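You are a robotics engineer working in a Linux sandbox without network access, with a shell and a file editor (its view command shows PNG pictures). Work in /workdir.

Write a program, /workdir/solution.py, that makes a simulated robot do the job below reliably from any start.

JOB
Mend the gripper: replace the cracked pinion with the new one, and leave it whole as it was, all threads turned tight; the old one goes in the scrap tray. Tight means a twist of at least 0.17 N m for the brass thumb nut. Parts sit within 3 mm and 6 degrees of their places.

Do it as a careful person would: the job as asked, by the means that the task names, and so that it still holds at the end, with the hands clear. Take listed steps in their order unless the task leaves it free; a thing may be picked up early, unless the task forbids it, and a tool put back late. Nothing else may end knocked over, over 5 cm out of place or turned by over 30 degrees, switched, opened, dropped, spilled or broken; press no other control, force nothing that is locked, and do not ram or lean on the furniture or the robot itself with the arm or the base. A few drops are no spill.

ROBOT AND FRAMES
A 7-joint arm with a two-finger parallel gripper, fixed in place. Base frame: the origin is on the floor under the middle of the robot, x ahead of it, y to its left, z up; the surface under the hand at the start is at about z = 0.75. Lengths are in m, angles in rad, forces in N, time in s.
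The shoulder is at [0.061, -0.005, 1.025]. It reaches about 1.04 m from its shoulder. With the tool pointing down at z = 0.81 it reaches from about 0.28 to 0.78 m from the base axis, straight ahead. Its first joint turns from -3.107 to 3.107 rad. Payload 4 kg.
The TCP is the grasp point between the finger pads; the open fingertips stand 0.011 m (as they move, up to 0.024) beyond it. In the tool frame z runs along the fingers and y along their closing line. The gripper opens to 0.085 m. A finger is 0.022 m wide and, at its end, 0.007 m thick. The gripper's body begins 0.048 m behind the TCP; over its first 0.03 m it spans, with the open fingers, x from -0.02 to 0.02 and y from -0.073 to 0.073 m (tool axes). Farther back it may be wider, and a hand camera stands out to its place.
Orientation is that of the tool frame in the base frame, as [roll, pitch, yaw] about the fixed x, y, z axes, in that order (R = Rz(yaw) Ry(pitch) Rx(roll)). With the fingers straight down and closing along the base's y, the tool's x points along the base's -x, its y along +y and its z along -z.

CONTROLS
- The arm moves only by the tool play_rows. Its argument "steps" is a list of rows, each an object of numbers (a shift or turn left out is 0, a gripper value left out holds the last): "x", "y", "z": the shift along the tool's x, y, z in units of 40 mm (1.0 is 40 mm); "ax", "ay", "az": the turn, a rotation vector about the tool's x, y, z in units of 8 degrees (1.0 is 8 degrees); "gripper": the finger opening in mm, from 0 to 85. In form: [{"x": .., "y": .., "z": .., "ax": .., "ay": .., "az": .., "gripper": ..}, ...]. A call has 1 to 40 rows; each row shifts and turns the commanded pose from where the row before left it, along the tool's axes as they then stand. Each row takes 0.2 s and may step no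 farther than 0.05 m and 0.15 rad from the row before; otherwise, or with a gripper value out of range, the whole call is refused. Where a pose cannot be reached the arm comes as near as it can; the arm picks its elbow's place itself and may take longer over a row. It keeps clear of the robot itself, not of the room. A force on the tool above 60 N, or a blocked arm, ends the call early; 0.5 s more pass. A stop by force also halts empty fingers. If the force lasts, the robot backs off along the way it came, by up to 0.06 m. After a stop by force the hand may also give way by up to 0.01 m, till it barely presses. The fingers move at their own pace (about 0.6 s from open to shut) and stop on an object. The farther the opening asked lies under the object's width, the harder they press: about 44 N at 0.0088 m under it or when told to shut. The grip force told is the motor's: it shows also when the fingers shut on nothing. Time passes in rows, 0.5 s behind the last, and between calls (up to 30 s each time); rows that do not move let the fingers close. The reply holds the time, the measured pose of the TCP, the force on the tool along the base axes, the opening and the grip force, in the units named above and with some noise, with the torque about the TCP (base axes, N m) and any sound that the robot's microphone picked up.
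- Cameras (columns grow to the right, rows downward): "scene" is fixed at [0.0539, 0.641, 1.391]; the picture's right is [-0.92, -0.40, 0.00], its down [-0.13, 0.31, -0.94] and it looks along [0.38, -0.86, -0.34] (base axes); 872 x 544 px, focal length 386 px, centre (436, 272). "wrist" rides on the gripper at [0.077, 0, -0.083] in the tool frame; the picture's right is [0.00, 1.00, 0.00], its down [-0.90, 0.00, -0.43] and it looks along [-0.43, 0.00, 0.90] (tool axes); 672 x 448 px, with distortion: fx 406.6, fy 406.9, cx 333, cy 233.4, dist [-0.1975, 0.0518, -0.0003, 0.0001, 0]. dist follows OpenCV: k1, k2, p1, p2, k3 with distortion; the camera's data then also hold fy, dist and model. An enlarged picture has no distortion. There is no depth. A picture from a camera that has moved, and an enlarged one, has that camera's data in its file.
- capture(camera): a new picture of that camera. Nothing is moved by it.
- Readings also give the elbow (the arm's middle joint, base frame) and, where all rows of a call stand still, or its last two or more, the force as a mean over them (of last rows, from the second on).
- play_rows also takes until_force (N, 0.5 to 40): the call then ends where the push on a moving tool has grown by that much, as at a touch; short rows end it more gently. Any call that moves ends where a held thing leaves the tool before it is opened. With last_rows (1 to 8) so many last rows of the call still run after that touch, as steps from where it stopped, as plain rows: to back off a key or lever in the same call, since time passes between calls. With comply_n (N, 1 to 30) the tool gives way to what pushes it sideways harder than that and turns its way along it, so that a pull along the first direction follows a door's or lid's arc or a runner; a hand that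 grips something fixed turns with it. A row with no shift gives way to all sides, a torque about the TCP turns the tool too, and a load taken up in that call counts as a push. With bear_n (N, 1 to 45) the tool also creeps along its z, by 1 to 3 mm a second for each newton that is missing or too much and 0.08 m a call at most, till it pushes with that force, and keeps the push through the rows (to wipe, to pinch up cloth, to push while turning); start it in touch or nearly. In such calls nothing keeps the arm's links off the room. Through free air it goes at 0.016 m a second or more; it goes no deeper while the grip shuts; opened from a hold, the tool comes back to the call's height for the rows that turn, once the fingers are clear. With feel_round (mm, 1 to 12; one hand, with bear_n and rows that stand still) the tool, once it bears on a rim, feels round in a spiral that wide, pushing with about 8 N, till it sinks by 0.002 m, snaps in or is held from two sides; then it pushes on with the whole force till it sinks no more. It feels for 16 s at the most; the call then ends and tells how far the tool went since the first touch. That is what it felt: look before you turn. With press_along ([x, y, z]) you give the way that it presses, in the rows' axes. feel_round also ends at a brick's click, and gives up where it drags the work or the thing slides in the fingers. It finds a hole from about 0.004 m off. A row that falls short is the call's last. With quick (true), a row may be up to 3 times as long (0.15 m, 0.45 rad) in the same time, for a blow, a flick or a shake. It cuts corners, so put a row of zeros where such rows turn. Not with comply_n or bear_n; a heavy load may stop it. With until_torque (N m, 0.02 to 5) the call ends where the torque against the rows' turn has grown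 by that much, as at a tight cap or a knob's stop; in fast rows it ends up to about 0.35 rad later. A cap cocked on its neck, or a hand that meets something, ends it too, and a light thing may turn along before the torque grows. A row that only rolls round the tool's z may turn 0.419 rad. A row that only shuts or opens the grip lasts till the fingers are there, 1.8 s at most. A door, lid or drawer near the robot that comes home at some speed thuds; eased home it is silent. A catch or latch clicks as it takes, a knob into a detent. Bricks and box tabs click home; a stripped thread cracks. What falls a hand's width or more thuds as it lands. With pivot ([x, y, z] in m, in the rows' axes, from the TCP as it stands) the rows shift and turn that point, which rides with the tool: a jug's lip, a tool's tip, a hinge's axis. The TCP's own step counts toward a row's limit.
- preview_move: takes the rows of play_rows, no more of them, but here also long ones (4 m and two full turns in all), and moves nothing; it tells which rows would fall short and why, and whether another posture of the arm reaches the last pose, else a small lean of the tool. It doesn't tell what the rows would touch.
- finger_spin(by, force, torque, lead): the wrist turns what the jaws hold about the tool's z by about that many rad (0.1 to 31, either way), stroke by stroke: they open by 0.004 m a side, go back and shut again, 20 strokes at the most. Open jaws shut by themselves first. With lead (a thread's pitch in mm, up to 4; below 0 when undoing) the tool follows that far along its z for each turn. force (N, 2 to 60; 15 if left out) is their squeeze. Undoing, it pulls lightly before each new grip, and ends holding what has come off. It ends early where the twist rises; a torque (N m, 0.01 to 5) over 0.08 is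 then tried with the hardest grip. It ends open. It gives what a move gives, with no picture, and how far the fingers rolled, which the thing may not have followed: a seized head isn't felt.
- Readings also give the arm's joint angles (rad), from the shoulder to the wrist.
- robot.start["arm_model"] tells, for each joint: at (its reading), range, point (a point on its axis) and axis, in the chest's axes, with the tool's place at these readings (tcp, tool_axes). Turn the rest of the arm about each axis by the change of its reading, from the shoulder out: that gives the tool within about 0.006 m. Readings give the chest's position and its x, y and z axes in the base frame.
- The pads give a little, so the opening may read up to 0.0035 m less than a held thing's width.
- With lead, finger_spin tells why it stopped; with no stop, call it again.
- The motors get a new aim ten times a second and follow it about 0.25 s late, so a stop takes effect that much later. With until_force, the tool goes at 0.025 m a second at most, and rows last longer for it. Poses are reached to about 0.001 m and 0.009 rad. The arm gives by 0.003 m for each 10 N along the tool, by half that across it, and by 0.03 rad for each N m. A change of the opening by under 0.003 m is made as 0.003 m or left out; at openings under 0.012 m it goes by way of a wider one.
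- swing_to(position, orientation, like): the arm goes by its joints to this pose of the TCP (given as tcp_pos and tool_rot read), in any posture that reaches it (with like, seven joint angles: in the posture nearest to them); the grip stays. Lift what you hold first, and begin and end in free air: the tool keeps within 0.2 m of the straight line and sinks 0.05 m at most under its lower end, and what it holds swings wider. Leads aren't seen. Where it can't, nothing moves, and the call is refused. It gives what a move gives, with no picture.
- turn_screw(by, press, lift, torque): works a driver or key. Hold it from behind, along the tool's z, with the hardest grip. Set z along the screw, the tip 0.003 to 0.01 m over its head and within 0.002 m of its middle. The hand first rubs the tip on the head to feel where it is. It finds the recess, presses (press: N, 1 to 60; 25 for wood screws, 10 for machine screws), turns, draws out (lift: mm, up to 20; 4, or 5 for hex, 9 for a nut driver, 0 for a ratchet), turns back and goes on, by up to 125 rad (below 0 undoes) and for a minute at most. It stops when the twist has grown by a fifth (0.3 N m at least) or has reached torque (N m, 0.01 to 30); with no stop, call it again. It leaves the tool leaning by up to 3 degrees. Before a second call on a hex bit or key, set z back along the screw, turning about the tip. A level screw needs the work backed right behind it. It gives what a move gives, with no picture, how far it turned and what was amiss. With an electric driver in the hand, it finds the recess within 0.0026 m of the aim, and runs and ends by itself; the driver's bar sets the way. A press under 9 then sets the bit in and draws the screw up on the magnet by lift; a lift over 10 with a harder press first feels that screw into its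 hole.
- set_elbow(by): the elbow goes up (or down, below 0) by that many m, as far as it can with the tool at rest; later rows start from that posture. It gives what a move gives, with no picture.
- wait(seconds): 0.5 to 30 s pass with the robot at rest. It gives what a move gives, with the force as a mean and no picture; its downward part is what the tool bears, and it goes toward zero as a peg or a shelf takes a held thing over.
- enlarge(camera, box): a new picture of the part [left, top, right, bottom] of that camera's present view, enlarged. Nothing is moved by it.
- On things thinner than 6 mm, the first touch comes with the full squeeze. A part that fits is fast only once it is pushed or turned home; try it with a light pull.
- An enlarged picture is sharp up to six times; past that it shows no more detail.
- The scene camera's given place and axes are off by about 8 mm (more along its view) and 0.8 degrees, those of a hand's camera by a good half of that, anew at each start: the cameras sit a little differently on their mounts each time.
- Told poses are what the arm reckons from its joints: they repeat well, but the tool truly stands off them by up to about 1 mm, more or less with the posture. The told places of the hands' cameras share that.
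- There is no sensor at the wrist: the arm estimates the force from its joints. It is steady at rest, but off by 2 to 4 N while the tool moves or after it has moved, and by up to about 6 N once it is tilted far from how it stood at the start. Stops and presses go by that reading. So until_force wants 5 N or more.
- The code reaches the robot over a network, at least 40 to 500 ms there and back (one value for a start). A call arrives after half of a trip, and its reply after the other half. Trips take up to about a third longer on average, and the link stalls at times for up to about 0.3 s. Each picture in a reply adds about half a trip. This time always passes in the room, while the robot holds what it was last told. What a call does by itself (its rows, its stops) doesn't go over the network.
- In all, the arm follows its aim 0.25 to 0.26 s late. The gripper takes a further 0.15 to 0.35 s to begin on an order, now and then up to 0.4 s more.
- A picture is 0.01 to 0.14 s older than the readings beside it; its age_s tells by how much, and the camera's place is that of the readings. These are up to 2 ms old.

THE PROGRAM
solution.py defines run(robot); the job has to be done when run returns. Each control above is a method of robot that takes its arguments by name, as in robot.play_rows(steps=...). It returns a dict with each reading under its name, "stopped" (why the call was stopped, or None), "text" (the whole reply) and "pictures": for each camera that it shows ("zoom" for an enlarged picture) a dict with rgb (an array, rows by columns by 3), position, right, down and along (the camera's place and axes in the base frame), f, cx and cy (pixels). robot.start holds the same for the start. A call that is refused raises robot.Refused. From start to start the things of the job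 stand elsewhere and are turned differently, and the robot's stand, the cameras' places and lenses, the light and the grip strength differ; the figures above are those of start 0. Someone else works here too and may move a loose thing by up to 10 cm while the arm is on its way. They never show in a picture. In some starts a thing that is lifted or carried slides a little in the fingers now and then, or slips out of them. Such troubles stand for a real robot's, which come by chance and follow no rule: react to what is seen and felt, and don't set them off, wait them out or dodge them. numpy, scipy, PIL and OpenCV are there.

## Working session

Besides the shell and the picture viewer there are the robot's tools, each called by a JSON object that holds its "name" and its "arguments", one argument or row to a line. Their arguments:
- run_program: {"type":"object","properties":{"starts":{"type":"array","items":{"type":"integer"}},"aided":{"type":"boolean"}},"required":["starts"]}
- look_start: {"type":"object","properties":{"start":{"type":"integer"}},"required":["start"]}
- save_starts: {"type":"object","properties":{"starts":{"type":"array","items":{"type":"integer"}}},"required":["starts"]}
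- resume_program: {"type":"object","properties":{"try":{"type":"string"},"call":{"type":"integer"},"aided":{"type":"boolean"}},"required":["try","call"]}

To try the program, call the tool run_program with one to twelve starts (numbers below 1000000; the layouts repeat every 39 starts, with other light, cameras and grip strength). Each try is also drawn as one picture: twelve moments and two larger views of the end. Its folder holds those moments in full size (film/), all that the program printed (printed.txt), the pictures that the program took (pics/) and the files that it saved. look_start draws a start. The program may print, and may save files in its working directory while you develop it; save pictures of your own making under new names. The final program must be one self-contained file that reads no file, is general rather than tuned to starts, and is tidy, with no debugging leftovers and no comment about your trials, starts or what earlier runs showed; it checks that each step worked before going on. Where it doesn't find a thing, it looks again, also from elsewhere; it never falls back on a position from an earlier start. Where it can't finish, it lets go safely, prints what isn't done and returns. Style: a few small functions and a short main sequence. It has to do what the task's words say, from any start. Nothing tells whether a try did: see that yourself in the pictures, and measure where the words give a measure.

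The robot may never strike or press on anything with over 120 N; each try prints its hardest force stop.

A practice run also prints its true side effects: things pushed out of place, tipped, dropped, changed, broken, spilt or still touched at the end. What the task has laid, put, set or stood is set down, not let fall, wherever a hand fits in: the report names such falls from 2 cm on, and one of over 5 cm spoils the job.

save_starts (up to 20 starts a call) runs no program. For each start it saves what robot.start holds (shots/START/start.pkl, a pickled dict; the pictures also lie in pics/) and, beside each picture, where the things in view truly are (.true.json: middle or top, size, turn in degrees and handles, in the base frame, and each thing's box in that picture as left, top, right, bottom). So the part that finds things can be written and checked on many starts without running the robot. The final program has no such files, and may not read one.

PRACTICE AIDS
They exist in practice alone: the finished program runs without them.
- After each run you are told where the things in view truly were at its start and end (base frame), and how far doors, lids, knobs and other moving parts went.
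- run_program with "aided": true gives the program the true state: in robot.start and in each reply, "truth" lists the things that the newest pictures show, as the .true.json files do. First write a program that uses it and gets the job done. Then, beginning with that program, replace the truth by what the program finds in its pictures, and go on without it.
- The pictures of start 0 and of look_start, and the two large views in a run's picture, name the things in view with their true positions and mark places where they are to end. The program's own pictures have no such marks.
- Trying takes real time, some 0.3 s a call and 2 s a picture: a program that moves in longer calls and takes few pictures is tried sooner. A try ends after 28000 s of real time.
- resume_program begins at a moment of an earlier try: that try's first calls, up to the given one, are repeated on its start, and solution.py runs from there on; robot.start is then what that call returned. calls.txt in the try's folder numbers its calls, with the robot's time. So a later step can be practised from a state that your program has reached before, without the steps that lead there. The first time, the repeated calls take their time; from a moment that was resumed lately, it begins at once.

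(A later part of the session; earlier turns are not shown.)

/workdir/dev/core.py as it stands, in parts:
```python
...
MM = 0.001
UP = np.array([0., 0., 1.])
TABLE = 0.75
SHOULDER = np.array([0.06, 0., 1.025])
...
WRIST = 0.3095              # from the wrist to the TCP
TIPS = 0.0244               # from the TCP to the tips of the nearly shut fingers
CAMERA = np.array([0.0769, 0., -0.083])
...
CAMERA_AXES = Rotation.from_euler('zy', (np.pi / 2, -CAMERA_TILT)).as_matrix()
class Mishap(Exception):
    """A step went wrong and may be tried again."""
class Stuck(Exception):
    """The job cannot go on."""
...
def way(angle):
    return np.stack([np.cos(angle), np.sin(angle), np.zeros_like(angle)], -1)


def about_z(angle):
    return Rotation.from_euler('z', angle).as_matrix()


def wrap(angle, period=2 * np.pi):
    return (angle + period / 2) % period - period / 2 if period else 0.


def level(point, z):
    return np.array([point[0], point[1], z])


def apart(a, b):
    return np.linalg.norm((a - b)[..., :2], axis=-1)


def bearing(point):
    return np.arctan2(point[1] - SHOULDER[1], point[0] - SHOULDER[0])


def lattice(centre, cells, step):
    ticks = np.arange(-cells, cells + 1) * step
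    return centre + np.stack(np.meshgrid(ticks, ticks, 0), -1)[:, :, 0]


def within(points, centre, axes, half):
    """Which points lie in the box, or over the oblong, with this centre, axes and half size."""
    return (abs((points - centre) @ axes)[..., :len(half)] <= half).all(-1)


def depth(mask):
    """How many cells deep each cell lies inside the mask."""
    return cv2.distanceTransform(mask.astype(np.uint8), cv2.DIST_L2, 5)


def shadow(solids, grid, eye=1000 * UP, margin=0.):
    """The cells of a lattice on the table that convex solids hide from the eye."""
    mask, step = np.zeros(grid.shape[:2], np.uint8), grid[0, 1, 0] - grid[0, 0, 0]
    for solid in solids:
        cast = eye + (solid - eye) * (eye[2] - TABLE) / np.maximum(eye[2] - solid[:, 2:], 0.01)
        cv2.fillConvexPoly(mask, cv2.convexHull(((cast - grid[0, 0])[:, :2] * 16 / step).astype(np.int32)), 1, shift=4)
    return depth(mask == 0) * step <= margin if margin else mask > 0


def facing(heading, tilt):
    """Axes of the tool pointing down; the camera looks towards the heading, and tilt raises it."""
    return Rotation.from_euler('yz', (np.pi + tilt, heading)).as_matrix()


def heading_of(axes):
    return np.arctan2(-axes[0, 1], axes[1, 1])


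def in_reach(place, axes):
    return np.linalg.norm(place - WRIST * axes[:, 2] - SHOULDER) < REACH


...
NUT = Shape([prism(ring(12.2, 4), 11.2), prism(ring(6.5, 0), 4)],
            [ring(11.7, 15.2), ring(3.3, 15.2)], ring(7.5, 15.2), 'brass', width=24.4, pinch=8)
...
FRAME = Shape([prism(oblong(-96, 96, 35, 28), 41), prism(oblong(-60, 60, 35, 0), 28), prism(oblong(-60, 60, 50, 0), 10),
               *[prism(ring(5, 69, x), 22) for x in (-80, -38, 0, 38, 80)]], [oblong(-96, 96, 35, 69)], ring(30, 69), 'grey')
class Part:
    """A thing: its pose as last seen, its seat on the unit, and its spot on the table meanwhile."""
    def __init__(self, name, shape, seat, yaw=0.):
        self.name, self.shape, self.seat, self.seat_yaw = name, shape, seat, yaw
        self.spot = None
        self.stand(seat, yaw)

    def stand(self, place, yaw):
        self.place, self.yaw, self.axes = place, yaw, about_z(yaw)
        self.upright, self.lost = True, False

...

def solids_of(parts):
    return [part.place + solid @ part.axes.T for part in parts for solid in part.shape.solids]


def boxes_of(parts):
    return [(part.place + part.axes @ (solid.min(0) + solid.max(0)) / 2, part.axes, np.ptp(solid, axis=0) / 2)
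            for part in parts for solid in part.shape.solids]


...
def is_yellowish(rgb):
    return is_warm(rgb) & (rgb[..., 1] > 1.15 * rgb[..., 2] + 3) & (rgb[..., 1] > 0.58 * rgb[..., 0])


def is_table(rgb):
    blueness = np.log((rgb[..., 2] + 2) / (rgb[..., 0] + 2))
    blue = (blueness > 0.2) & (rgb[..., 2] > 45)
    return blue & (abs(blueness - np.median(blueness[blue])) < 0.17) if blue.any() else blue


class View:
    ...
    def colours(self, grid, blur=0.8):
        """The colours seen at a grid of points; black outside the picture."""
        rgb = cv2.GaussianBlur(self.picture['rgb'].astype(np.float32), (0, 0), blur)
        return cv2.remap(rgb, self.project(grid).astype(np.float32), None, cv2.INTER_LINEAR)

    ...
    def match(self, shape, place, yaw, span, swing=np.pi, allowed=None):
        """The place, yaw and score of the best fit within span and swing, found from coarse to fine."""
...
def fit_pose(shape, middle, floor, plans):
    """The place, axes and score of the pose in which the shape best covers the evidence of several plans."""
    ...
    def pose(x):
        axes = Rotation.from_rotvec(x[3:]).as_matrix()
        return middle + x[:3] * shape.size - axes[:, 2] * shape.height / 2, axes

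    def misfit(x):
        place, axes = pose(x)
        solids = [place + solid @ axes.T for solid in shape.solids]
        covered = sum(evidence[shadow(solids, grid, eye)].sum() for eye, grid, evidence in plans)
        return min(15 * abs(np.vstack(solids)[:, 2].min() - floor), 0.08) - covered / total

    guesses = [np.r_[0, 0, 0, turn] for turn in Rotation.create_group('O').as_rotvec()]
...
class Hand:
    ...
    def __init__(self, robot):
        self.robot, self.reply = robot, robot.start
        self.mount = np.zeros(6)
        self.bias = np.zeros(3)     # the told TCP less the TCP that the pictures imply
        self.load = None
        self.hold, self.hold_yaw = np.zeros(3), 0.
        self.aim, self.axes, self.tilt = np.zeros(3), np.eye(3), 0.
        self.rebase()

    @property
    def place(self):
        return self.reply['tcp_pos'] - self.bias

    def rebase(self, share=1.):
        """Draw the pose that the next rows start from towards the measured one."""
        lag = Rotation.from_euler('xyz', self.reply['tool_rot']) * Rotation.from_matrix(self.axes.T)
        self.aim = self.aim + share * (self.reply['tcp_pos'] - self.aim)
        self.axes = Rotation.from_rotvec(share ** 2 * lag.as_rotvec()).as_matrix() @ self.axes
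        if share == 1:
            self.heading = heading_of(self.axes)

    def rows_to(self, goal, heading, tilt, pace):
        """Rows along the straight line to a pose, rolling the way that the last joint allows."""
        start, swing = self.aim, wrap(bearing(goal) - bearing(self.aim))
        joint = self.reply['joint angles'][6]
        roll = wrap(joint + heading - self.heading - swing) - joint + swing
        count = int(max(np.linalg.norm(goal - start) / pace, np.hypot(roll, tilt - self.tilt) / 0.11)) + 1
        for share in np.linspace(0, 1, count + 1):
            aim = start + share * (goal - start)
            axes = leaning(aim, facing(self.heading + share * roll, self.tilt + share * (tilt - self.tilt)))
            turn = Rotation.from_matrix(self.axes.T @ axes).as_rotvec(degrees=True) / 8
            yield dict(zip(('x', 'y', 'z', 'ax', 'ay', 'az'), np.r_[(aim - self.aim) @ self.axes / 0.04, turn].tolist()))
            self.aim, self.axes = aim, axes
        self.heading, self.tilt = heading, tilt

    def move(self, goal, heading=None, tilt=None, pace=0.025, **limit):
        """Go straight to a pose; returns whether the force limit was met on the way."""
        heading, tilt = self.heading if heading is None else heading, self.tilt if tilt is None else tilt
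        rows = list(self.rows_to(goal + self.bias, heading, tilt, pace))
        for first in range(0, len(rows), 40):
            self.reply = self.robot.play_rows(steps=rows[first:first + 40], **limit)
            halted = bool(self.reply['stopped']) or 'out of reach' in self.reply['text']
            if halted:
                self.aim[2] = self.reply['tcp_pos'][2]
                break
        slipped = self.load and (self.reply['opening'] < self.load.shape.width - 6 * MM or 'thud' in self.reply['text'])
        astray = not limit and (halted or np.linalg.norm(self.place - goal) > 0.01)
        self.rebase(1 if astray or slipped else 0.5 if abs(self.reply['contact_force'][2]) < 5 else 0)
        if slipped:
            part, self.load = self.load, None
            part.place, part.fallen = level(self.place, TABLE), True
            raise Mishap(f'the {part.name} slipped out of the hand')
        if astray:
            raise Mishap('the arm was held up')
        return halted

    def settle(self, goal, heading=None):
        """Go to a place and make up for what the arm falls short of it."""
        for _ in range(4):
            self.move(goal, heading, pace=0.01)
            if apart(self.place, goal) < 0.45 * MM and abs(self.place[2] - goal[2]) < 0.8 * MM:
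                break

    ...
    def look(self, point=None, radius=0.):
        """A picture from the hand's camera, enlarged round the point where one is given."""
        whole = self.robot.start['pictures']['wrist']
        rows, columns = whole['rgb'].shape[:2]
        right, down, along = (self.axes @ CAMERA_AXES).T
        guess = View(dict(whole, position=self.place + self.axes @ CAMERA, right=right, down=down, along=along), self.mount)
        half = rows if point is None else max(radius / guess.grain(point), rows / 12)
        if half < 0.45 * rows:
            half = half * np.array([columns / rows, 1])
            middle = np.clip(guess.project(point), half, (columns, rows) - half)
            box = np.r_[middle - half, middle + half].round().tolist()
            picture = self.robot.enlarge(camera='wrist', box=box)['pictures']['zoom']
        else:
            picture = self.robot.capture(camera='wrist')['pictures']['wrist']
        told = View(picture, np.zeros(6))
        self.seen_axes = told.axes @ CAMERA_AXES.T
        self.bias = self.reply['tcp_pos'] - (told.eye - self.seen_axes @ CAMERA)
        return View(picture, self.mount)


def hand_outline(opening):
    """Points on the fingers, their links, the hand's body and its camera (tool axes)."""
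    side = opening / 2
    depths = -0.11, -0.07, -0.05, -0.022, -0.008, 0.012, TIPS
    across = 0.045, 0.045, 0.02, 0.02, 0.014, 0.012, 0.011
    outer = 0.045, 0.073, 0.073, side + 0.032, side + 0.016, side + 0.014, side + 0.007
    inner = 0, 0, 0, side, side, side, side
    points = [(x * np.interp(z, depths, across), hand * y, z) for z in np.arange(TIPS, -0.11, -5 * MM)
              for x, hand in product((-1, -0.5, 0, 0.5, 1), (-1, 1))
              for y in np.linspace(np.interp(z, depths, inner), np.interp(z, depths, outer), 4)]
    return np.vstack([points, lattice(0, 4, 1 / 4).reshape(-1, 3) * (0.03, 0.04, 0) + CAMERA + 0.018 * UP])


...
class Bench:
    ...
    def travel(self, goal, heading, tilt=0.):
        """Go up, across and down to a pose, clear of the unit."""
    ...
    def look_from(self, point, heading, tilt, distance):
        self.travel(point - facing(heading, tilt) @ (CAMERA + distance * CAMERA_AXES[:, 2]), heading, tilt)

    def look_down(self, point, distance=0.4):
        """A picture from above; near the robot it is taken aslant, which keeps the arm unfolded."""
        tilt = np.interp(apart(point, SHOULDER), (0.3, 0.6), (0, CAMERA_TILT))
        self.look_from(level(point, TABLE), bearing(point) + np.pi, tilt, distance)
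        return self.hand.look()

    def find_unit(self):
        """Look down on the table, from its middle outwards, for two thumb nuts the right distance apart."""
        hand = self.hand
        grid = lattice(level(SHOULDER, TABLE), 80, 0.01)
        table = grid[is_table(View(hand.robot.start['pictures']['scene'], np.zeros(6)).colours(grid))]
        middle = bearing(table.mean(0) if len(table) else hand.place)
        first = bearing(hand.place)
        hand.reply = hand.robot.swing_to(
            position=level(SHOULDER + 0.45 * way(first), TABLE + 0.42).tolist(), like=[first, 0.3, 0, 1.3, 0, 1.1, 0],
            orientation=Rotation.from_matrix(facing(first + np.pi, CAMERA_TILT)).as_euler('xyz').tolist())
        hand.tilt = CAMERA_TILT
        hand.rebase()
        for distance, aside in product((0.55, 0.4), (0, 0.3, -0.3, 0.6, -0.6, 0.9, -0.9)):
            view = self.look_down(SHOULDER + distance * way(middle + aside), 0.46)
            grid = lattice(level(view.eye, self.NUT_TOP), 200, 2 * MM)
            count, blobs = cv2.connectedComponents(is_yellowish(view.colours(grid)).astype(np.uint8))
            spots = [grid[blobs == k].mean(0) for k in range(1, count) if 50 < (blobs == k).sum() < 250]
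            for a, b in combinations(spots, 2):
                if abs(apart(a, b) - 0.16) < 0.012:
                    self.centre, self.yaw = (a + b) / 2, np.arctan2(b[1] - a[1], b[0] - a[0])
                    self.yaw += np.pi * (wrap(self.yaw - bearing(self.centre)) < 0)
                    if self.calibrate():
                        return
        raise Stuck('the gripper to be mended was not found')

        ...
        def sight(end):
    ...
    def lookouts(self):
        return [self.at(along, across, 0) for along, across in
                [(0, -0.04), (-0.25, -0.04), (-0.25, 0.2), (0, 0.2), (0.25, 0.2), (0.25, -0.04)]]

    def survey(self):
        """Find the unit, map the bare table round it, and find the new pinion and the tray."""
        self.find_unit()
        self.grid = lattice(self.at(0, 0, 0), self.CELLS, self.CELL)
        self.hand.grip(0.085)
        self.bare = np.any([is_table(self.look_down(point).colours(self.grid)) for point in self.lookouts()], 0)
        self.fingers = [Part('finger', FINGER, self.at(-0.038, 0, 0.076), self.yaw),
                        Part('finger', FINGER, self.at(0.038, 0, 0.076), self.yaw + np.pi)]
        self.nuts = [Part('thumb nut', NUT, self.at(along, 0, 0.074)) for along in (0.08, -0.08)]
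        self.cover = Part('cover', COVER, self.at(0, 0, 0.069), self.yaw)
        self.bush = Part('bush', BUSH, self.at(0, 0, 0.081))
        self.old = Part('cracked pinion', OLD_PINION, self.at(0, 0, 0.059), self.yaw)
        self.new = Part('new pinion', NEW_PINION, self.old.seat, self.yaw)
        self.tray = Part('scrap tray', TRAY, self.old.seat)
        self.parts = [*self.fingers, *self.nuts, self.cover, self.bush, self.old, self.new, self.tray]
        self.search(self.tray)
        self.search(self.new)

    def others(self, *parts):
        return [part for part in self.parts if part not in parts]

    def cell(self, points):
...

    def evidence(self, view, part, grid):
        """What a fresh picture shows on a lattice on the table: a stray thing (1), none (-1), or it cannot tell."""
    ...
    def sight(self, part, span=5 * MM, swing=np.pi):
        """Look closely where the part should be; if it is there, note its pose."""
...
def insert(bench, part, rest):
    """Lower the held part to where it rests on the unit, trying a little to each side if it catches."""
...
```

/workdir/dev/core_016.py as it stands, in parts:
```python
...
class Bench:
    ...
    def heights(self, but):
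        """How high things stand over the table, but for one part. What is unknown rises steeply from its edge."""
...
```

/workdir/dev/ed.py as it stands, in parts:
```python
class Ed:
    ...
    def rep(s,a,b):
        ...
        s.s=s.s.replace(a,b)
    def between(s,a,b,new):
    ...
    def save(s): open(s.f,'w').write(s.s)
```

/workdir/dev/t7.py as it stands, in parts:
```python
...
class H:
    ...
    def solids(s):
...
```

```bash
cd /workdir && grep -n "def obstacles" -A 75 dev/core_017.py; cat dev/tail.py dev/drop.py dev/ed.py dev/util.py dev/t7.py
```

```text
517:    def obstacles(self, but=()):
518-        """Boxes round the known things, and a height map of the unknown ones, taken to rise steeply."""
519-        things = [(FRAME, self.centre, self.yaw)] + [(part.shape.solids, part.place, part.yaw) for part in self.parts if part not in but]
520-        boxes = [(place + about_z(yaw) @ (solid.min(0) + solid.max(0)) / 2, yaw, np.ptp(solid, axis=0) / 2)
521-                 for solids, place, yaw in things for solid in solids]
522-        known = self.bare | within(self.grid, self.centre, self.yaw, (0.115, 0.065))
523-        for part in self.parts:
524-            known |= within(self.grid, part.place, part.yaw, part.shape.half + 0.012)
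525-        return boxes, np.where(known, 0, 0.03 + 1.9 * self.depth(~known))
526-
527-    def fits(self, obstacles, place, heading, tilt, opening):
528-        """Whether the hand can come down, and then along its fingers, to this pose."""
529-        (boxes, heights), axes = obstacles, facing(heading, tilt)
530-        if not in_reach(place, axes) or abs(wrap(heading - bearing(place))) < 0.4:
531-            return False
532-        path = [place - back * axes[:, 2] + up * UP for back, up in ((0, 0), (0.02, 0), (0.04, 0), (0.04, 0.03))]
533-        points = np.array(path)[:, None] + hand_outline(opening) @ axes.T
534-        return (np.all(points[..., 2] > TABLE + heights[self.cell(points)])
535-                and not any(within(points, centre, yaw, half + (2 * MM, 2 * MM, 0)).any() for centre, yaw, half in boxes))
536-
537-    def reserve(self, part):
538-        """Choose a roomy spot near the part's seat, and see that the table is still bare there."""
539-        for _ in range(6):
540-            boxes, heights = obstacles = self.obstacles()
541-            room = self.depth((heights == 0) & ~np.any([within(self.grid, *box[:2], box[2][:2]) for box in boxes], 0))
542-            spots, stretch = self.grid[::5, ::5].reshape(-1, 3), (part.shape.half[0] - part.shape.half[1]) * way(self.yaw)
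543-            roomy = np.min([room[self.cell(spots + k * stretch)] for k in (-1, 0, 1)], 0) > part.shape.half[1] + 0.057
544-            spots = spots[roomy & (abs(apart(spots, SHOULDER) - 0.52) < 0.16)]
545-            behind = (spots - self.centre) @ way(self.yaw - np.pi / 2) > 0.02
546-            part.spot = next((spot for spot in spots[np.argsort(apart(spots, part.seat) + 0.1 * behind)] if all(
547-                self.fits(obstacles, spot + 0.026 * UP, self.yaw + turn, 0, 0.06) for turn in (0, np.pi))), None)
548-            if part.spot is None:
549-                break
550-            view = self.look_down(part.spot - 0.04 * way(bearing(part.spot)))
551-            patch = within(self.grid, part.spot, self.yaw, part.shape.half + 0.025)
552-            self.bare[patch] = is_table(view.colours(self.grid, 2))[patch]
553-            if self.bare[patch].mean() > 0.99:
554-                self.bare[patch] = True
555-                return
556-        raise Stuck(f'there is no room on the table for the {part.name}')
557-
558-    def sight(self, part, span=5 * MM, swing=np.pi):
559-        """Look closely where the part should be; if it is there, note its pose."""
560-        shape = part.shape
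561-        view = self.hand.look(part.place + 0.7 * shape.height * UP, max(shape.radius, 0.5 * shape.height) + span + 3 * MM)
562-        place, yaw, score = view.match(shape, part.place, part.yaw, span, swing)
563-        if score > self.SURE:
564-            part.place, part.yaw = place, yaw
565-        return score > self.SURE
566-
567-    def search(self, part):
568-        """Look for a part from above: where it was last seen, then all round the unit."""
569-        def allowed(points):
570-            taken = [apart(points, other.place) < 0.012 for other in self.parts
571-                     if other is not part and other.shape is part.shape]
572-            return (inland[self.cell(points)] < part.shape.radius + 0.02) & ~np.any(taken, 0)
573-
574-        self.hand.grip(0.085)
575-        yaw = part.yaw
576-        for point in [part.place] + self.lookouts():
577-            view = self.look_down(point)
578-            self.bare |= is_table(view.colours(self.grid))
579-            inland = self.depth(~self.bare)
580-            part.place, part.yaw, score = view.match(part.shape, level(point, TABLE), yaw, 0.2, allowed=allowed)
581-            if score > 0.6 * self.SURE and self.sight(part):
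582-                return
583-        raise Stuck(f'the {part.name} was not found')
584-
585-
586-# Handling
587-
588-def open_for(shape):
589-    return shape.width + 15 * MM
590-
591-
592-def grasp_pose(bench, part):


# ---- practice logging ----
import traceback as _tb, pickle as _pk, time as _time
np.set_printoptions(precision=1, suppress=True, linewidth=220)
_L = open('log.txt', 'w', buffering=1)
_S = dict(n=0, truth=[], pic=0, last={})
def _log(*a): print(*a, file=_L)
_NAMES = {id(OLD_PINION): 'cracked', id(NEW_PINION): 'new pin', id(BUSH): 'bush', id(NUT): 'nut', id(COVER): 'cover', id(FINGER): 'finger', id(POST): 'post', id(TRAY): 'tray'}
def _pos(t): return np.r_[t.get('centre', t.get('top'))[:2], t.get('foot_top_z', [0.75])[0]]
class _Proxy:
    def __init__(s, r): s._r = r; s.start = r.start; s.Refused = r.Refused
    def __getattr__(s, name):
        f = getattr(s._r, name)
        def call(**kw):
            r = f(**kw); _S['n'] += 1
            if name in ('capture', 'enlarge'):
                _S['truth'] = r.get('truth') or []; _S['pic'] += 1
                _log(_S['n'], name, 'pic', _S['pic'], kw.get('box', ''))
                for t in _S['truth']:
                    key = (t['name'], *np.round(_pos(t), 3), t['yaw'], t.get('tilt'))
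                    if key not in _S['last'] and t['name'] != 'leaflet':
                        _S['last'][key] = 1; _log('      truth', t['name'], _pos(t) * 1000, t['yaw'], 'tilt', t.get('tilt'))
            elif 'tcp_pos' in r:
                h = _S['hand']
                known = ('time', 'tcp_pos', 'tool_rot', 'contact_force', 'torque', 'opening', 'grasp_force', 'joint angles', 'elbow', 'joints allow', 'chest', 'mean force')
                extra = [l[:330] for l in r['text'].split('\n') if not l.startswith(known)]
                a = {k: (len(v) if 'gripper' not in v[0] else 'g%d' % v[0]['gripper']) if k == 'steps' else v for k, v in kw.items() if k not in ('position', 'orientation', 'like')}
                e = Rotation.from_matrix(Rotation.from_euler('xyz', r['tool_rot']).as_matrix() @ h.axes.T).as_rotvec() * 1000
                _log(_S['n'], name[:4], *a.values(), 't', r['time'], np.array(r['tcp_pos']) * 1000, 'e', (r['tcp_pos'] - h.aim) * 1000, e.round(), 'F', np.array(r['contact_force']), 'op', round(r['opening'] * 1000, 1), round(r['grasp_force']), 'q', np.array(r['joint angles'])[[2, 6]], extra or '')
            return r
        return call
_hi = Hand.__init__
def _hinit(s, robot): _hi(s, robot); _S['hand'] = s
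Hand.__init__ = _hinit
_m = View.match
def _match(s, shape, place, yaw, span, *a, **k):
    p, y, q = _m(s, shape, place, yaw, span, *a, **k)
    name = _NAMES.get(id(shape), 'other'); T = [t for t in _S['truth'] if name in t['name']]; err = ''
    if T:
        t = min(T, key=lambda t: apart(_pos(t), p))
        err = f"err {(p + _S['hand'].bias - _pos(t)) * 1000} {np.degrees(wrap(y - np.radians(t['yaw']), min(shape.period, np.pi))):.1f}"
    _log('   match', name, 'score %.2f' % q, p * 1000, '%.1f' % np.degrees(y), 'moved', (p - place)[:2] * 1000, 'span', round(span * 1000), 'grain %.2f' % (s.grain(p) * 1000), err)
    return p, y, q
View.match = _match
def _wrap(name):
    f = globals()[name]
    def g(*a, **k):
        _log('==', name, *[x.name for x in a if isinstance(x, Part)])
        try: return f(*a, **k)
        except Exception as e:
            _log('!!', name, type(e).__name__, e); raise
    globals()[name] = g
for _n in ('take_off', 'scrap', 'put_on', 'pick', 'park', 'insert'): _wrap(_n)
_c = Bench.calibrate
def _cal(s):
    ok = _c(s); _log('== calibrated', ok, 'mount', (s.hand.mount * 1000).round(2).tolist(), 'centre', (s.centre * 1000).round(2).tolist(), 'yaw %.2f' % np.degrees(s.yaw), 'bias', s.hand.bias * 1000); return ok
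Bench.calibrate = _cal
_run = run
def run(robot):
    try: _run(_Proxy(robot))
    except Exception: _log(_tb.format_exc()); raise

# ---- practice: drop each carried part once, at a random moment ----
_rng = np.random.default_rng(int(abs(_time.time() * 1e6)) % 2 ** 31)
_D = dict(k=None, lost=set(), n=0)
_pg = _Proxy.__getattr__
def _dg(s, name):
    f = _pg(s, name)
    if name != 'play_rows': return f
    def call(**kw):
        h, rows = _S['hand'], kw['steps']
        if _D['k'] is not None and h.load and 'gripper' not in rows[0] and kw.get('until_force') != 10:
            if _D['k'] < len(rows):
                k = _D['k']; _D['k'] = None
                rows = [dict(r) for r in rows[:k + 4]] + [{}] * 2
                rows[k]['gripper'] = h.load.shape.width * 1000 + 3.5
                _log('## DROP', h.load.name)
                f(**dict(kw, steps=rows)); return f(steps=[{'gripper': 0}])
            _D['k'] -= len(rows)
        return f(**kw)
    return call
_Proxy.__getattr__ = _dg
_persist = persist
def persist(step, bench, part):
    if part in _D['lost']: return
    _D['k'] = int(_rng.integers(0, 60 if part.shape is NUT and _D.get('on') else 30))
    if part is bench.old: _D['on'] = True
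    try: _persist(step, bench, part)
    except _Lost: _D['lost'].add(part)
    _D['k'] = None
class _Lost(Exception): pass
print = lambda *a, **k: __import__('builtins').print(*a, **k) if k or 'Trying' not in a[0] else None
class Ed:
    def __init__(s,f='/workdir/dev/core.py'): s.f=f; s.s=open(f).read()
    def rep(s,a,b):
        assert s.s.count(a)==1,(s.s.count(a),a)
        s.s=s.s.replace(a,b)
    def between(s,a,b,new):
        i=s.s.index(a); j=s.s.index(b,i) if b else len(s.s)
        s.s=s.s[:i]+new+s.s[j:]
    def save(s): open(s.f,'w').write(s.s)
import sys,glob,pickle,time,json,re,os; sys.path.insert(0,'/workdir/dev')
from core import *
np.set_printoptions(precision=1,suppress=True,linewidth=200)
def picfile(run,k):
    return sorted([f for f in glob.glob(f'/workdir/runs/{run}/pics/*.png') if '/000_' not in f],key=lambda f:int(os.path.basename(f).split('_')[0]))[k-1]
def mount(run):
    return np.array(eval(re.findall(r'mount (\[.*?\])',open(f'/workdir/runs/{run}/log.txt').read())[-1]))*MM
def load(run,k):
    f=picfile(run,k); j=json.load(open(f[:-3]+'json')); j['rgb']=cv2.imread(f)[...,::-1].copy()
    for key in('position','right','down','along'): j[key]=np.array(j[key])
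    return View(j,mount(run))
def overlay(v,shape,p,yaw,txt,size=420,zoom=0.65):
    P=shape.points[::4]@about_z(yaw).T+p
    px=v.project(P); c=(px.min(0)+px.max(0))/2; h=(px.max(0)-px.min(0)).max()*zoom; k=size/2/h
    im=cv2.warpAffine((255*(v.picture['rgb'][...,::-1]/255)**0.7).astype(np.uint8),np.array([[k,0,size/2-k*c[0]],[0,k,size/2-k*c[1]]]),(size,size),flags=cv2.INTER_CUBIC)
    for q in (px-c)*k+size/2: cv2.circle(im,(int(q[0]*16),int(q[1]*16)),8,(0,255,0),-1,cv2.LINE_8,4)
    im=im[::-1,::-1].copy()
    cv2.putText(im,txt,(3,14),0,0.45,(0,255,255),1); return im
def sheet(ims,cols,out='/tmp/a.png'):
    ims=list(ims)
    while len(ims)%cols: ims.append(ims[0]*0)
    cv2.imwrite(out,np.vstack([np.hstack(ims[i:i+cols]) for i in range(0,len(ims),cols)]))
if __name__=='__main__':
    # util.py cols scale run:k,k,k ...
    ims=[]; sc=float(sys.argv[2])
    for a in sys.argv[3:]:
        run,ks=a.split(':')
        for k in ks.split(','):
            im=cv2.resize(cv2.imread(picfile(run,int(k)))[::-1,::-1],(int(672*sc),int(448*sc)),interpolation=cv2.INTER_AREA)
            cv2.putText(im,f'{run}:{k}',(3,14),0,0.45,(0,255,255),1); ims.append(im)
    sheet(ims,int(sys.argv[1]))
def matches(run,name,span=None):
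    out=[];k=0
    for l in open(f'/workdir/runs/{run}/log.txt'):
        m=re.search(r' pic (\d+)',l)
        if m: k=int(m[1])
        m=re.match(r' +match (.*) score ([-\d.]+) \[(.*?)\] ([-\d.]+) moved \[(.*?)\] span (\d+)',l)
        if m and name in m[1] and (span is None or int(m[6])==span):
            p=np.array(m[3].split(),float)*MM; mv=np.r_[np.array(m[5].split(),float),0]*MM
            out.append((k,float(m[2]),p,np.radians(float(m[4])),p-mv))
    return out
def drop(tag,run='017'):
    s,k=tag.split('.'); return pickle.load(open(f'/workdir/runs/{run}_start{s}/drop{k}.pkl','rb'))
TOPPLED='3.1 12.1 12.12 36.2 5.11 12.11 15.9 5.7 15.8 18.6 18.7 3.7 15.5 3.3 4.4'.split()
from util import *
import core
SH={'finger':FINGER,'thumb nut':NUT,'cover':COVER,'bush':BUSH,'cracked pinion':OLD_PINION,'new pinion':NEW_PINION,'scrap tray':TRAY}
class H:
    def at(s,v): s.axes=v.axes@CAMERA_AXES.T; s.place=v.eye-s.axes@CAMERA; return v
    def solids(s):
        p=hand_outline(0.085); return [s.place+p[(p[:,1]*k>0)&(p[:,2]>-0.05)]@s.axes.T for k in(-1,1)]
def setup(d):
    b=Bench(H()); b.centre,b.yaw=d['centre'],d['yaw']; b.grid=lattice(b.at(0,0,0),b.CELLS,b.CELL)
    b.parts=[Part(n,SH[n],p,y) for n,p,y,_ in d['parts']]+[Part('frame',FRAME,b.centre,b.yaw)]
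    part=b.parts[[x[3] for x in d['parts']].index(True)]
    b.bare=d['bare']|shadow(solids_of(b.parts),b.grid,margin=0.012)
    return b,part
if __name__=='__main__':
  ims=[]
  for t in sys.argv[1:] or TOPPLED:
    d=drop(t); b,part=setup(d); sh=part.shape; tr=d['truth']; c=np.array(tr['centre'])+(0.004,-0.004,0.003)
    plans=[]
    for pic in d['views'][1::2]:
        v=b.hand.at(View(pic,d['mount'])); g=lattice(v.eye+(c-v.eye)*(v.eye[2]-TABLE)/(v.eye[2]-c[2]),90,(sh.size+0.012)/65)
        plans.append((v.eye,g,b.evidence(v,part,g)))
    floor=max([TABLE]+[cc[2]+h[2] for cc,a,h in boxes_of(b.others(part)) if within(c,cc,a,h[:2]) and cc[2]+h[2]<c[2]])
    t0=time.time(); p,A,s=fit_pose(sh,c,floor,plans); part.place,part.axes=p,A; P=np.vstack(solids_of([part]))
    print(t,d['name'],'score %.2f'%s,'tilt %.0f'%np.degrees(np.arccos(A[2,2])),tr['tilt'],'err',((P.min(0)+P.max(0))/2-tr['centre'])*1000,'x.z %.1f'%A[2,0],'%.1fs'%(time.time()-t0))
    for eye,g,ev in plans:
        im=np.dstack([(ev+1)*127]*3).astype(np.uint8); m=shadow(solids_of([part]),g,eye)
        im[m&(depth(m)<1.5)]=(0,0,255); im=cv2.resize(im,(140,140),interpolation=cv2.INTER_AREA); cv2.putText(im,t,(3,14),0,0.45,(0,255,255),1); ims.append(im)
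  sheet(ims,9)
```

```bash
cd /workdir && cat dev/drop_truth.py; grep -h "fing " runs/016_start*/log.txt | head -8 | cut -c1-700; grep -h "left the tool" runs/016_start*/log.txt | cut -c1-400; ls runs | tail -30 | tr '\n' ' '
```

```text
def rescue(bench, part):
    hand = bench.hand; hand.grip(0.085); where = part.place
    wide = bench.look_down(where)
    def true():
        T = [t for t in _S['truth'] if _NAMES[id(part.shape)] in t['name'] and all(apart(_pos(t), o.place) > 0.004 for o in bench.parts if o is not part and o.shape is part.shape)]
        return min(T, key=lambda t: apart(_pos(t), where)) if T else None
    t = true(); views = []
    if t is None: _log('## RESULT', part.name, 'unseen'); raise _Lost
    for turn in 0, -1.9, 1.9:
        c = np.array(t['centre']); bench.look_from(c, bearing(c) + np.pi + turn, 0, 0.3)
        views.append(hand.look().picture)
        views.append(hand.look(c, max(part.shape.radius, part.shape.height / 2) + 0.025).picture)
    _D['n'] += 1
    _pk.dump(dict(name=part.name, where=where, wide=wide.picture, views=views, mount=hand.mount, truth=t, centre=bench.centre, yaw=bench.yaw, bare=bench.bare,
                  parts=[(p.name, p.place, p.yaw, p is part) for p in bench.parts]), open('drop%d.pkl' % _D['n'], 'wb'))
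    _log('## RESULT', part.name, 'from', (where - bench.centre) @ about_z(bench.yaw) * 1000, 'to', (_pos(t) - bench.centre) @ about_z(bench.yaw) * 1000, 'tilt', t['tilt'])
    part.place, part.fallen = _pos(t) - hand.bias, False
    part.yaw = part.yaw + wrap(np.radians(t['yaw']) - part.yaw, np.pi)
    if t['tilt'] > 8: raise _Lost
349 fing 12 30 0.2 1 t 756.5 [ 484.2 -371.2  848.5] e [-0.2 -0.2 -4.3] [   -3.     4. -2639.] F [-0.2 -0.4  0.9] op 35.3 0 q [-0.5 -1.4] ['fingers rolled: 3.386', 'strokes: 3', 'stopped: the twist at the wrist rose to the torque asked for']
350 fing 1.5 30 0.4 1 t 773.3 [ 484.4 -371.8  849. ] e [ 0.2 -0.6  0.5] [   -2.    -3. -1618.] F [0.9 0.6 0.6] op 36.1 0 q [ 0.5 -2.5] ['fingers rolled: 1.501', 'strokes: 3']
382 fing 12 30 0.2 1 t 902.1 [ 597.2 -258.3  848.5] e [-0.4 -0.3 -3.3] [    1.     2. -2642.] F [-0.4 -0.8  1.2] op 35.3 0 q [-0.5 -1.7] ['fingers rolled: 3.316', 'strokes: 3', 'stopped: the twist at the wrist rose to the torque asked for']
383 fing 1.5 30 0.4 1 t 914.3 [ 597.2 -258.3  848.2] e [ 0.   0.  -0.3] [  -0.   -0. -284.] F [-0.5  0.5  1.6] op 35.6 0 q [-0.4 -1.9] ['fingers rolled: 0.017', 'strokes: 2', 'stopped: the twist at the wrist rose to the torque asked for']
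358 fing 12 30 0.2 1 t 753.0 [ 484.6 -371.5  849.2] e [-0.2 -0.  -3.4] [    1.    -1. -2538.] F [-0.7  0.   0. ] op 35.7 0 q [-0.5 -1.3] ['fingers rolled: 3.386', 'strokes: 3', 'stopped: the twist at the wrist rose to the torque asked for']
359 fing 1.5 30 0.4 1 t 765.1 [ 484.7 -371.3  848.9] e [ 0.1  0.2 -0.3] [   1.   -4. -292.] F [ 0.9 -0.1  0.6] op 35.7 0 q [-0.4 -1.6] ['fingers rolled: 0.035', 'strokes: 2', 'stopped: the twist at the wrist rose to the torque asked for']
430 fing 12 30 0.2 1 t 948.3 [ 597.7 -258.6  848.7] e [-0.  -0.2 -3.4] [    9.     4. -2146.] F [ 1.1 -0.6  1.1] op 35.7 0 q [-0.7 -1.3] ['fingers rolled: 2.897', 'strokes: 3', 'stopped: the twist at the wrist rose to the torque asked for']
431 fing 1.5 30 0.4 1 t 960.6 [ 597.7 -258.6  848.7] e [0. 0. 0.] [   1.    4. -411.] F [-0.3  0.4  0.6] op 35.7 0 q [-0.5 -1.6] ['fingers rolled: 0.192', 'strokes: 2', 'stopped: the twist at the wrist rose to the torque asked for']
378 play 30 t 799.6 [ 625.  -231.1  895.3] e [27.5 26.9  0.3] [  -4.   -1. -892.] F [0.6 0.5 0.1] op 0.0 31 q [-0.8 -0.1] ['heard: thud', 'stopped in row 22: the held thing left the tool; the commanded pose is now the measured one']
390 play 30 t 867.3 [ 636.1 -171.9  895.1] e [  4.4 123.4  -0. ] [   4.   -4. 3136.] F [-0.6  2.9 -0.4] op 0.0 31 q [ 0.2 -2. ] ['stopped in row 1: the held thing left the tool; the commanded pose is now the measured one']
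114 play 8 t 288.9 [ 704.5 -293.2  869.9] e [  0.7   0.3 -19.8] [ 7. 12. -3.] F [0.6 0.2 4.2] op 0.0 30 q [ 0.5 -1.8] ['stopped in row 2: the held thing left the tool; the commanded pose is now the measured one']
013_start15 014_start0 014_start15 014_start32 014_start9 015_start32 016_start0 016_start1 016_start10 016_start15 016_start16 016_start2 016_start22 016_start32 016_start36 016_start37 016_start6 016_start9 017_start11 017_start12 017_start15 017_start17 017_start18 017_start19 017_start3 017_start36 017_start4 017_start5 017_start7 017_start8 
```

```bash
cd /workdir && cat > /tmp/e1.py <<'EOF'
import sys; sys.path.insert(0,'/workdir/dev')
from ed import Ed
e=Ed()
e.rep('''def shadow(solids, grid''','''def blobs(mask, grid, least, most):
    """The middles of the mask's patches that have between least and most cells."""
    _, labels, stats, _ = cv2.connectedComponentsWithStats(mask.astype(np.uint8))
    return [grid[labels == k].mean(0) for k, area in enumerate(stats[:, cv2.CC_STAT_AREA]) if k and least < area < most]


def cast(points, eye):
    """The points of the table that lie behind these, as seen from the eye."""
    return eye + (points - eye) * (eye[2] - TABLE) / np.maximum(eye[2] - points[..., 2:], 0.01)


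def shadow(solids, grid''')
e.rep('''        cast = eye + (solid - eye) * (eye[2] - TABLE) / np.maximum(eye[2] - solid[:, 2:], 0.01)
        cv2.fillConvexPoly(mask, cv2.convexHull(((cast - grid[0, 0])[:, :2] * 16 / step).astype(np.int32)), 1, shift=4)
''','''        corners = (cast(solid, eye) - grid[0, 0])[:, :2] / step
        cv2.fillConvexPoly(mask, cv2.convexHull((16 * corners).astype(np.int32)), 1, shift=4)
''')
e.between('''    def stand(self, place, yaw):''','''def solids_of''','''    @property
    def yaw(self):
        return heading_of(self.axes)

    @property
    def upright(self):
        return self.axes[2, 2] > 0.98

    def stand(self, place, yaw):
        self.place, self.axes = place, about_z(yaw)

    def seated(self, slack=0.01):
        return self.upright and np.linalg.norm(self.place - self.seat) < slack

    def grip(self):
        """The point where the pads take the part, and its width there."""
        if self.axes[2, 2] > 0.7:
            return self.place + self.shape.pinch * self.axes[:, 2], self.shape.width
        middle, _, half = boxes_of([self])[0]
        return middle, 2 * half[1]


''')
e.rep('''        self.spot = None
        self.stand(seat, yaw)
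''','''        self.spot, self.lost = None, False
        self.stand(seat, yaw)
''')
e.rep('''        return min(15 * abs(np.vstack(solids)[:, 2].min() - floor), 0.08) - covered / total
''','''        afloat = abs(np.vstack(solids)[:, 2].min() - floor)
        return min(15 * afloat, 0.08) + 0.01 * (axes[2, 2] < 0) - covered / total
''')
# Hand
e.rep('''        self.hold, self.hold_yaw = np.zeros(3), 0.
''','''        self.hold, self.hold_axes, self.width = np.zeros(3), np.eye(3), 0.
''')
e.rep('''    def rebase(self, share=1.):''','''    def solids(self):
        points = hand_outline(self.reply['opening'])
        return [self.place + points[(points[:, 1] * side > 0) & (points[:, 2] > -0.05)] @ self.axes.T for side in (-1, 1)]

    def rebase(self, share=1.):''')
e.between('''        slipped = self.load and''','''    def settle''','''        slipped = self.load and not self.holds()
        astray = not limit and (halted or np.linalg.norm(self.place - goal) > 0.01)
        self.rebase(1 if astray or slipped else 0.5 if abs(self.reply['contact_force'][2]) < 5 else 0)
        if slipped:
            part, self.load = self.load, None
            part.place, part.lost = level(self.place, TABLE), True
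            raise Mishap(f'the {part.name} slipped out of the hand')
        if astray:
            raise Mishap('the arm was held up')
        return halted

    def holds(self):
        if self.reply['opening'] < self.width - 4 * MM or 'thud' in self.reply['text']:
            self.grip(0)
        return self.reply['opening'] > 4 * MM

''')
e.rep('''        self.seen_axes = told.axes @ CAMERA_AXES.T
        self.bias = self.reply['tcp_pos'] - (told.eye - self.seen_axes @ CAMERA)
''','''        self.bias = self.reply['tcp_pos'] - (told.eye - told.axes @ CAMERA_AXES.T @ CAMERA)
''')
e.rep('''for z in np.arange(TIPS, -0.11, -5 * MM)
''','''for z in np.r_[TIPS:-0.11:-5 * MM, -0.12:-0.3:-0.02]
''')
# Bench
e.rep('''        """A picture from above; near the robot it is taken aslant, which keeps the arm unfolded."""
''','''        """A picture from above, past open fingers; near the robot it is taken aslant, which keeps the arm unfolded."""
''')
e.rep('''bearing(point) + np.pi, tilt, distance)
        return self.hand.look()''','''bearing(point) + np.pi, tilt, distance)
        self.hand.grip(0.085)
        return self.hand.look()''')
e.rep('''            count, blobs = cv2.connectedComponents(is_yellowish(view.colours(grid)).astype(np.uint8))
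            spots = [grid[blobs == k].mean(0) for k in range(1, count) if 50 < (blobs == k).sum() < 250]
            for a, b in combinations(spots, 2):
''','''            for a, b in combinations(blobs(is_yellowish(view.colours(grid)), grid, 50, 250), 2):
''')
e.rep('''        self.hand.grip(0.085)
        self.bare = np.any(''','''        self.bare = np.any(''')
e.rep('''        self.parts = [*self.fingers, *self.nuts, self.cover, self.bush, self.old, self.new, self.tray]
        self.search(self.tray)
        self.search(self.new)
''','''        self.frame = Part('frame', FRAME, self.centre, self.yaw)
        self.parts = [*self.fingers, *self.nuts, self.cover, self.bush, self.old, self.new, self.tray, self.frame]
        self.search(self.tray)
        self.search(self.new)
        self.bare |= shadow(solids_of(self.parts), self.grid, margin=0.012)
        self.bare |= within(self.grid, self.centre, self.frame.axes, (0.115, 0.065))
''')
e.between('''    def sight(self, part, span''',None,'''    def sight(self, part, swing=np.pi):
        """Look closely where the part should stand; if it is there, note its pose."""
        shape = part.shape
        view = self.hand.look(part.place + 0.7 * shape.height * UP, max(shape.radius, 0.5 * shape.height) + 8 * MM)
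        place, yaw, score = view.match(shape, part.place, part.yaw, 5 * MM, swing)
        seen = score > self.SURE * (0.6 if part is self.old and part.seated() else 1)
        if seen:
            part.stand(place, yaw)
        return seen

    def search(self, part):
        """Look for a part that stands on the table: where it was last seen, then all round the unit."""
        def allowed(points):
            taken = [apart(points, other.place) < 0.012 for other in self.others(part) if other.shape is part.shape]
            return (inland[self.cell(points)] < part.shape.radius + 0.02) & ~np.any(taken, 0)

        for point in [part.place] + self.lookouts():
            view = self.look_down(point)
            self.bare |= is_table(view.colours(self.grid))
            inland = depth(~self.bare) * self.CELL
            place, yaw, score = view.match(part.shape, level(point, TABLE), part.yaw, 0.2, allowed=allowed)
            if score > 0.6 * self.SURE:
                part.stand(place, yaw)
                if self.sight(part):
                    return
        if not self.locate(part):
            raise Stuck(f'the {part.name} was not found')

    def locate(self, part):
        """Look for a part that may lie any way up, as a stray thing in the pictures."""
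        area = (part.shape.size / self.CELL) ** 2
        for point in [part.place] + self.lookouts():
            view = self.look_down(point)
            strays = blobs(depth(self.evidence(view, part, self.grid) > 0) > 1, self.grid, 0.1 * area, 5 * area)
            for stray in sorted(strays, key=lambda stray: apart(stray, point))[:2]:
                if self.examine(part, np.linspace(view.eye, stray, 400)):
                    return True
        return False

    def examine(self, part, ray):
        """Look from four sides at what lies where the ray lands; if the part fits that, note its pose."""
        shape, plans = part.shape, []
        foot = ray[np.any([within(ray, *box) for box in boxes_of(self.others(part))], 0) | (ray[:, 2] < TABLE + MM)][0]
        middle = foot + 0.01 * UP
        for turn, tilt in (np.pi, None), (np.pi, 0), (1.3, 0), (-1.3, 0):
            self.look_from(middle, turn, tilt, 0.36)
            view = self.hand.look(middle, 1.5 * shape.size + 0.02)
            grid = lattice(cast(middle, view.eye), 100, (shape.size + 0.012) / 60)
            plans.append((view.eye, grid, self.evidence(view, part, grid)))
            if len(plans) == 2 and max((evidence > 0).mean() for _, _, evidence in plans) < 0.01:
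                return False
        place, axes, score = fit_pose(shape, middle, foot[2], plans)
        if score > 0.5:
            part.place, part.axes = place, axes
            if part.upright and part.seated(0.012):
                part.stand(part.seat, part.yaw)
            elif part.upright and abs(place[2] - foot[2]) < 4 * MM:
                part.stand(level(place, foot[2]), part.yaw)
        return score > 0.5

    def obstacles(self, *but):
        """Boxes round the known things, and a height map of the unknown ones, taken to rise steeply."""
        return boxes_of(self.others(*but)), np.where(self.bare, 0, 0.03 + 1.9 * self.CELL * depth(~self.bare))

    def fits(self, obstacles, place, heading, tilt, opening):
        """Whether the hand can come down, and then along its fingers, to this pose."""
        (boxes, heights), axes = obstacles, facing(heading, tilt)
        cramped = apart(place - WRIST * axes[:, 2], SHOULDER) < 0.25 or axes[:, 2] @ way(bearing(place)) < -0.45
        if cramped or not in_reach(place, axes) or abs(wrap(heading - bearing(place))) < 0.4:
            return False
        path = [place - back * axes[:, 2] + up * UP for back, up in ((0, 0), (0.02, 0), (0.04, 0), (0.04, 0.03))]
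        points = np.array(path)[:, None] + hand_outline(opening) @ axes.T
        return (np.all(points[..., 2] > TABLE + heights[self.cell(points)])
                and not any(within(points, centre, turn, half + (2 * MM, 2 * MM, 0)).any() for centre, turn, half in boxes))

    def room_for(self, part, headings, tilt=0.):
        """A roomy spot near the part's seat, and the first of the headings at which the tilted hand fits there."""
        obstacles, half = self.obstacles(), part.shape.half
        room = self.CELL * depth(self.bare & ~shadow(solids_of(self.parts), self.grid))
        spots, stretch = self.grid[::5, ::5].reshape(-1, 3), (half[0] - half[1]) * way(self.yaw)
        roomy = np.min([room[self.cell(spots + k * stretch)] for k in (-1, 0, 1)], 0) - half[1]
        behind = (spots - self.centre) @ way(self.yaw - np.pi / 2) > 0.02
        cost = apart(spots, part.seat) + 0.1 * behind + (roomy < 0.057)
        usable = (roomy > 0.035) & (abs(apart(spots, SHOULDER) - 0.52) < 0.16)
        for spot, heading in product(spots[usable][np.argsort(cost[usable])], headings):
            poses = (heading, tilt), (self.yaw, 0), (self.yaw + np.pi, 0)
            if all(self.fits(obstacles, spot + 0.028 * UP, *pose, 0.06) for pose in poses):
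                return spot, heading
        raise Stuck(f'there is no room on the table for the {part.name}')

    def reserve(self, part):
        """Choose a spot for the part, and see that the table is still bare there."""
        while True:
            part.spot, _ = self.room_for(part, [self.yaw])
            view = self.look_down(part.spot - 0.04 * way(bearing(part.spot)))
            strays = (depth(self.evidence(view, part, self.grid) > 0) > 2) & within(
                self.grid, part.spot, self.frame.axes, part.shape.half + 0.025)
            if not strays.any():
                return
            self.bare &= ~strays


# Handling

def grasp_pose(bench, part):
    """The pose (place, heading, tilt) nearest to the part's own axis in which the hand can grip it."""
    shape, axis, obstacles = part.shape, part.axes[:, 2], bench.obstacles(part)
    if abs(axis[2]) < 0.95:
        headings = np.arctan2(axis[1], axis[0]) + np.array([0, np.pi])
    elif shape.period < np.pi:
        headings = bench.yaw + np.array(sorted(np.radians(np.arange(-180, 180, 15)), key=abs))
    else:
        headings = bench.yaw + wrap(part.yaw + np.pi - bench.yaw, shape.period) + np.array([0, np.pi])
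    point, width = part.grip()
    poses = product(headings, (0, 0.12, -0.12, 0.25, -0.25, 0.4, -0.4, 0.55, -0.55, 0.7, 0.85, 1))
    for heading, tilt in sorted(poses, key=lambda pose: round(facing(*pose)[:, 2] @ axis, 4)):
        axes = facing(heading, tilt)
        place = point - (TIPS - 5 * MM) * axes[:, 2]
        rise = 0.01 * abs(tilt) if part.upright else part.floor() + 2 * MM - min((place + hand_outline(width) @ axes.T)[:, 2])
        place = place + max(rise, 0) * UP
        sight_line = np.linspace(part.place + shape.height * UP, place + axes @ (CAMERA - 0.04 * UP), 40)
        hidden = part.upright and any(within(sight_line, *box).any() for box in obstacles[0])
        if part.seated() or (not hidden and bench.fits(obstacles, place, heading, tilt, width + PLAY)):
            return place, heading, tilt
    raise Stuck(f'the hand cannot get at the {part.name}')


def close_in(hand, place, heading, back):
    """Go along the fingers to a place, from this far back."""
    hand.settle(place - back * hand.axes[:, 2], heading)
    if hand.move(place, pace=5 * MM, until_force=10) and np.linalg.norm(hand.place - place) > 3 * MM:
        hand.move(place - back * hand.axes[:, 2])
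        raise Mishap('the hand met something on its way')
    hand.settle(place)


def reach_for(bench, part):
    """Bring the open fingers round a part, looking for it anew if it is not where it was."""
    hand, back = bench.hand, part.shape.height + 0.015
    for _ in range(5):
        place, heading, tilt = grasp_pose(bench, part)
        expected, yaw = part.place, part.yaw
        bench.travel(place - back * facing(heading, tilt)[:, 2], heading, tilt, part.grip()[1] + PLAY)
        if part.upright and not bench.sight(part):
            bench.search(part)
            continue
        if part.shape is NUT and part.seated():
            part.place = part.seat
        turn = wrap(part.yaw - yaw, part.shape.period) * (part.shape.period >= np.pi)
        if abs(turn) < 0.1:
            return close_in(hand, place + part.place - expected, heading + turn, back - 8 * MM)
    raise Stuck(f'the {part.name} is never where it was seen')
''')
e.save()
EOF
python3 /tmp/e1.py && echo ok
```

```text
ok
```

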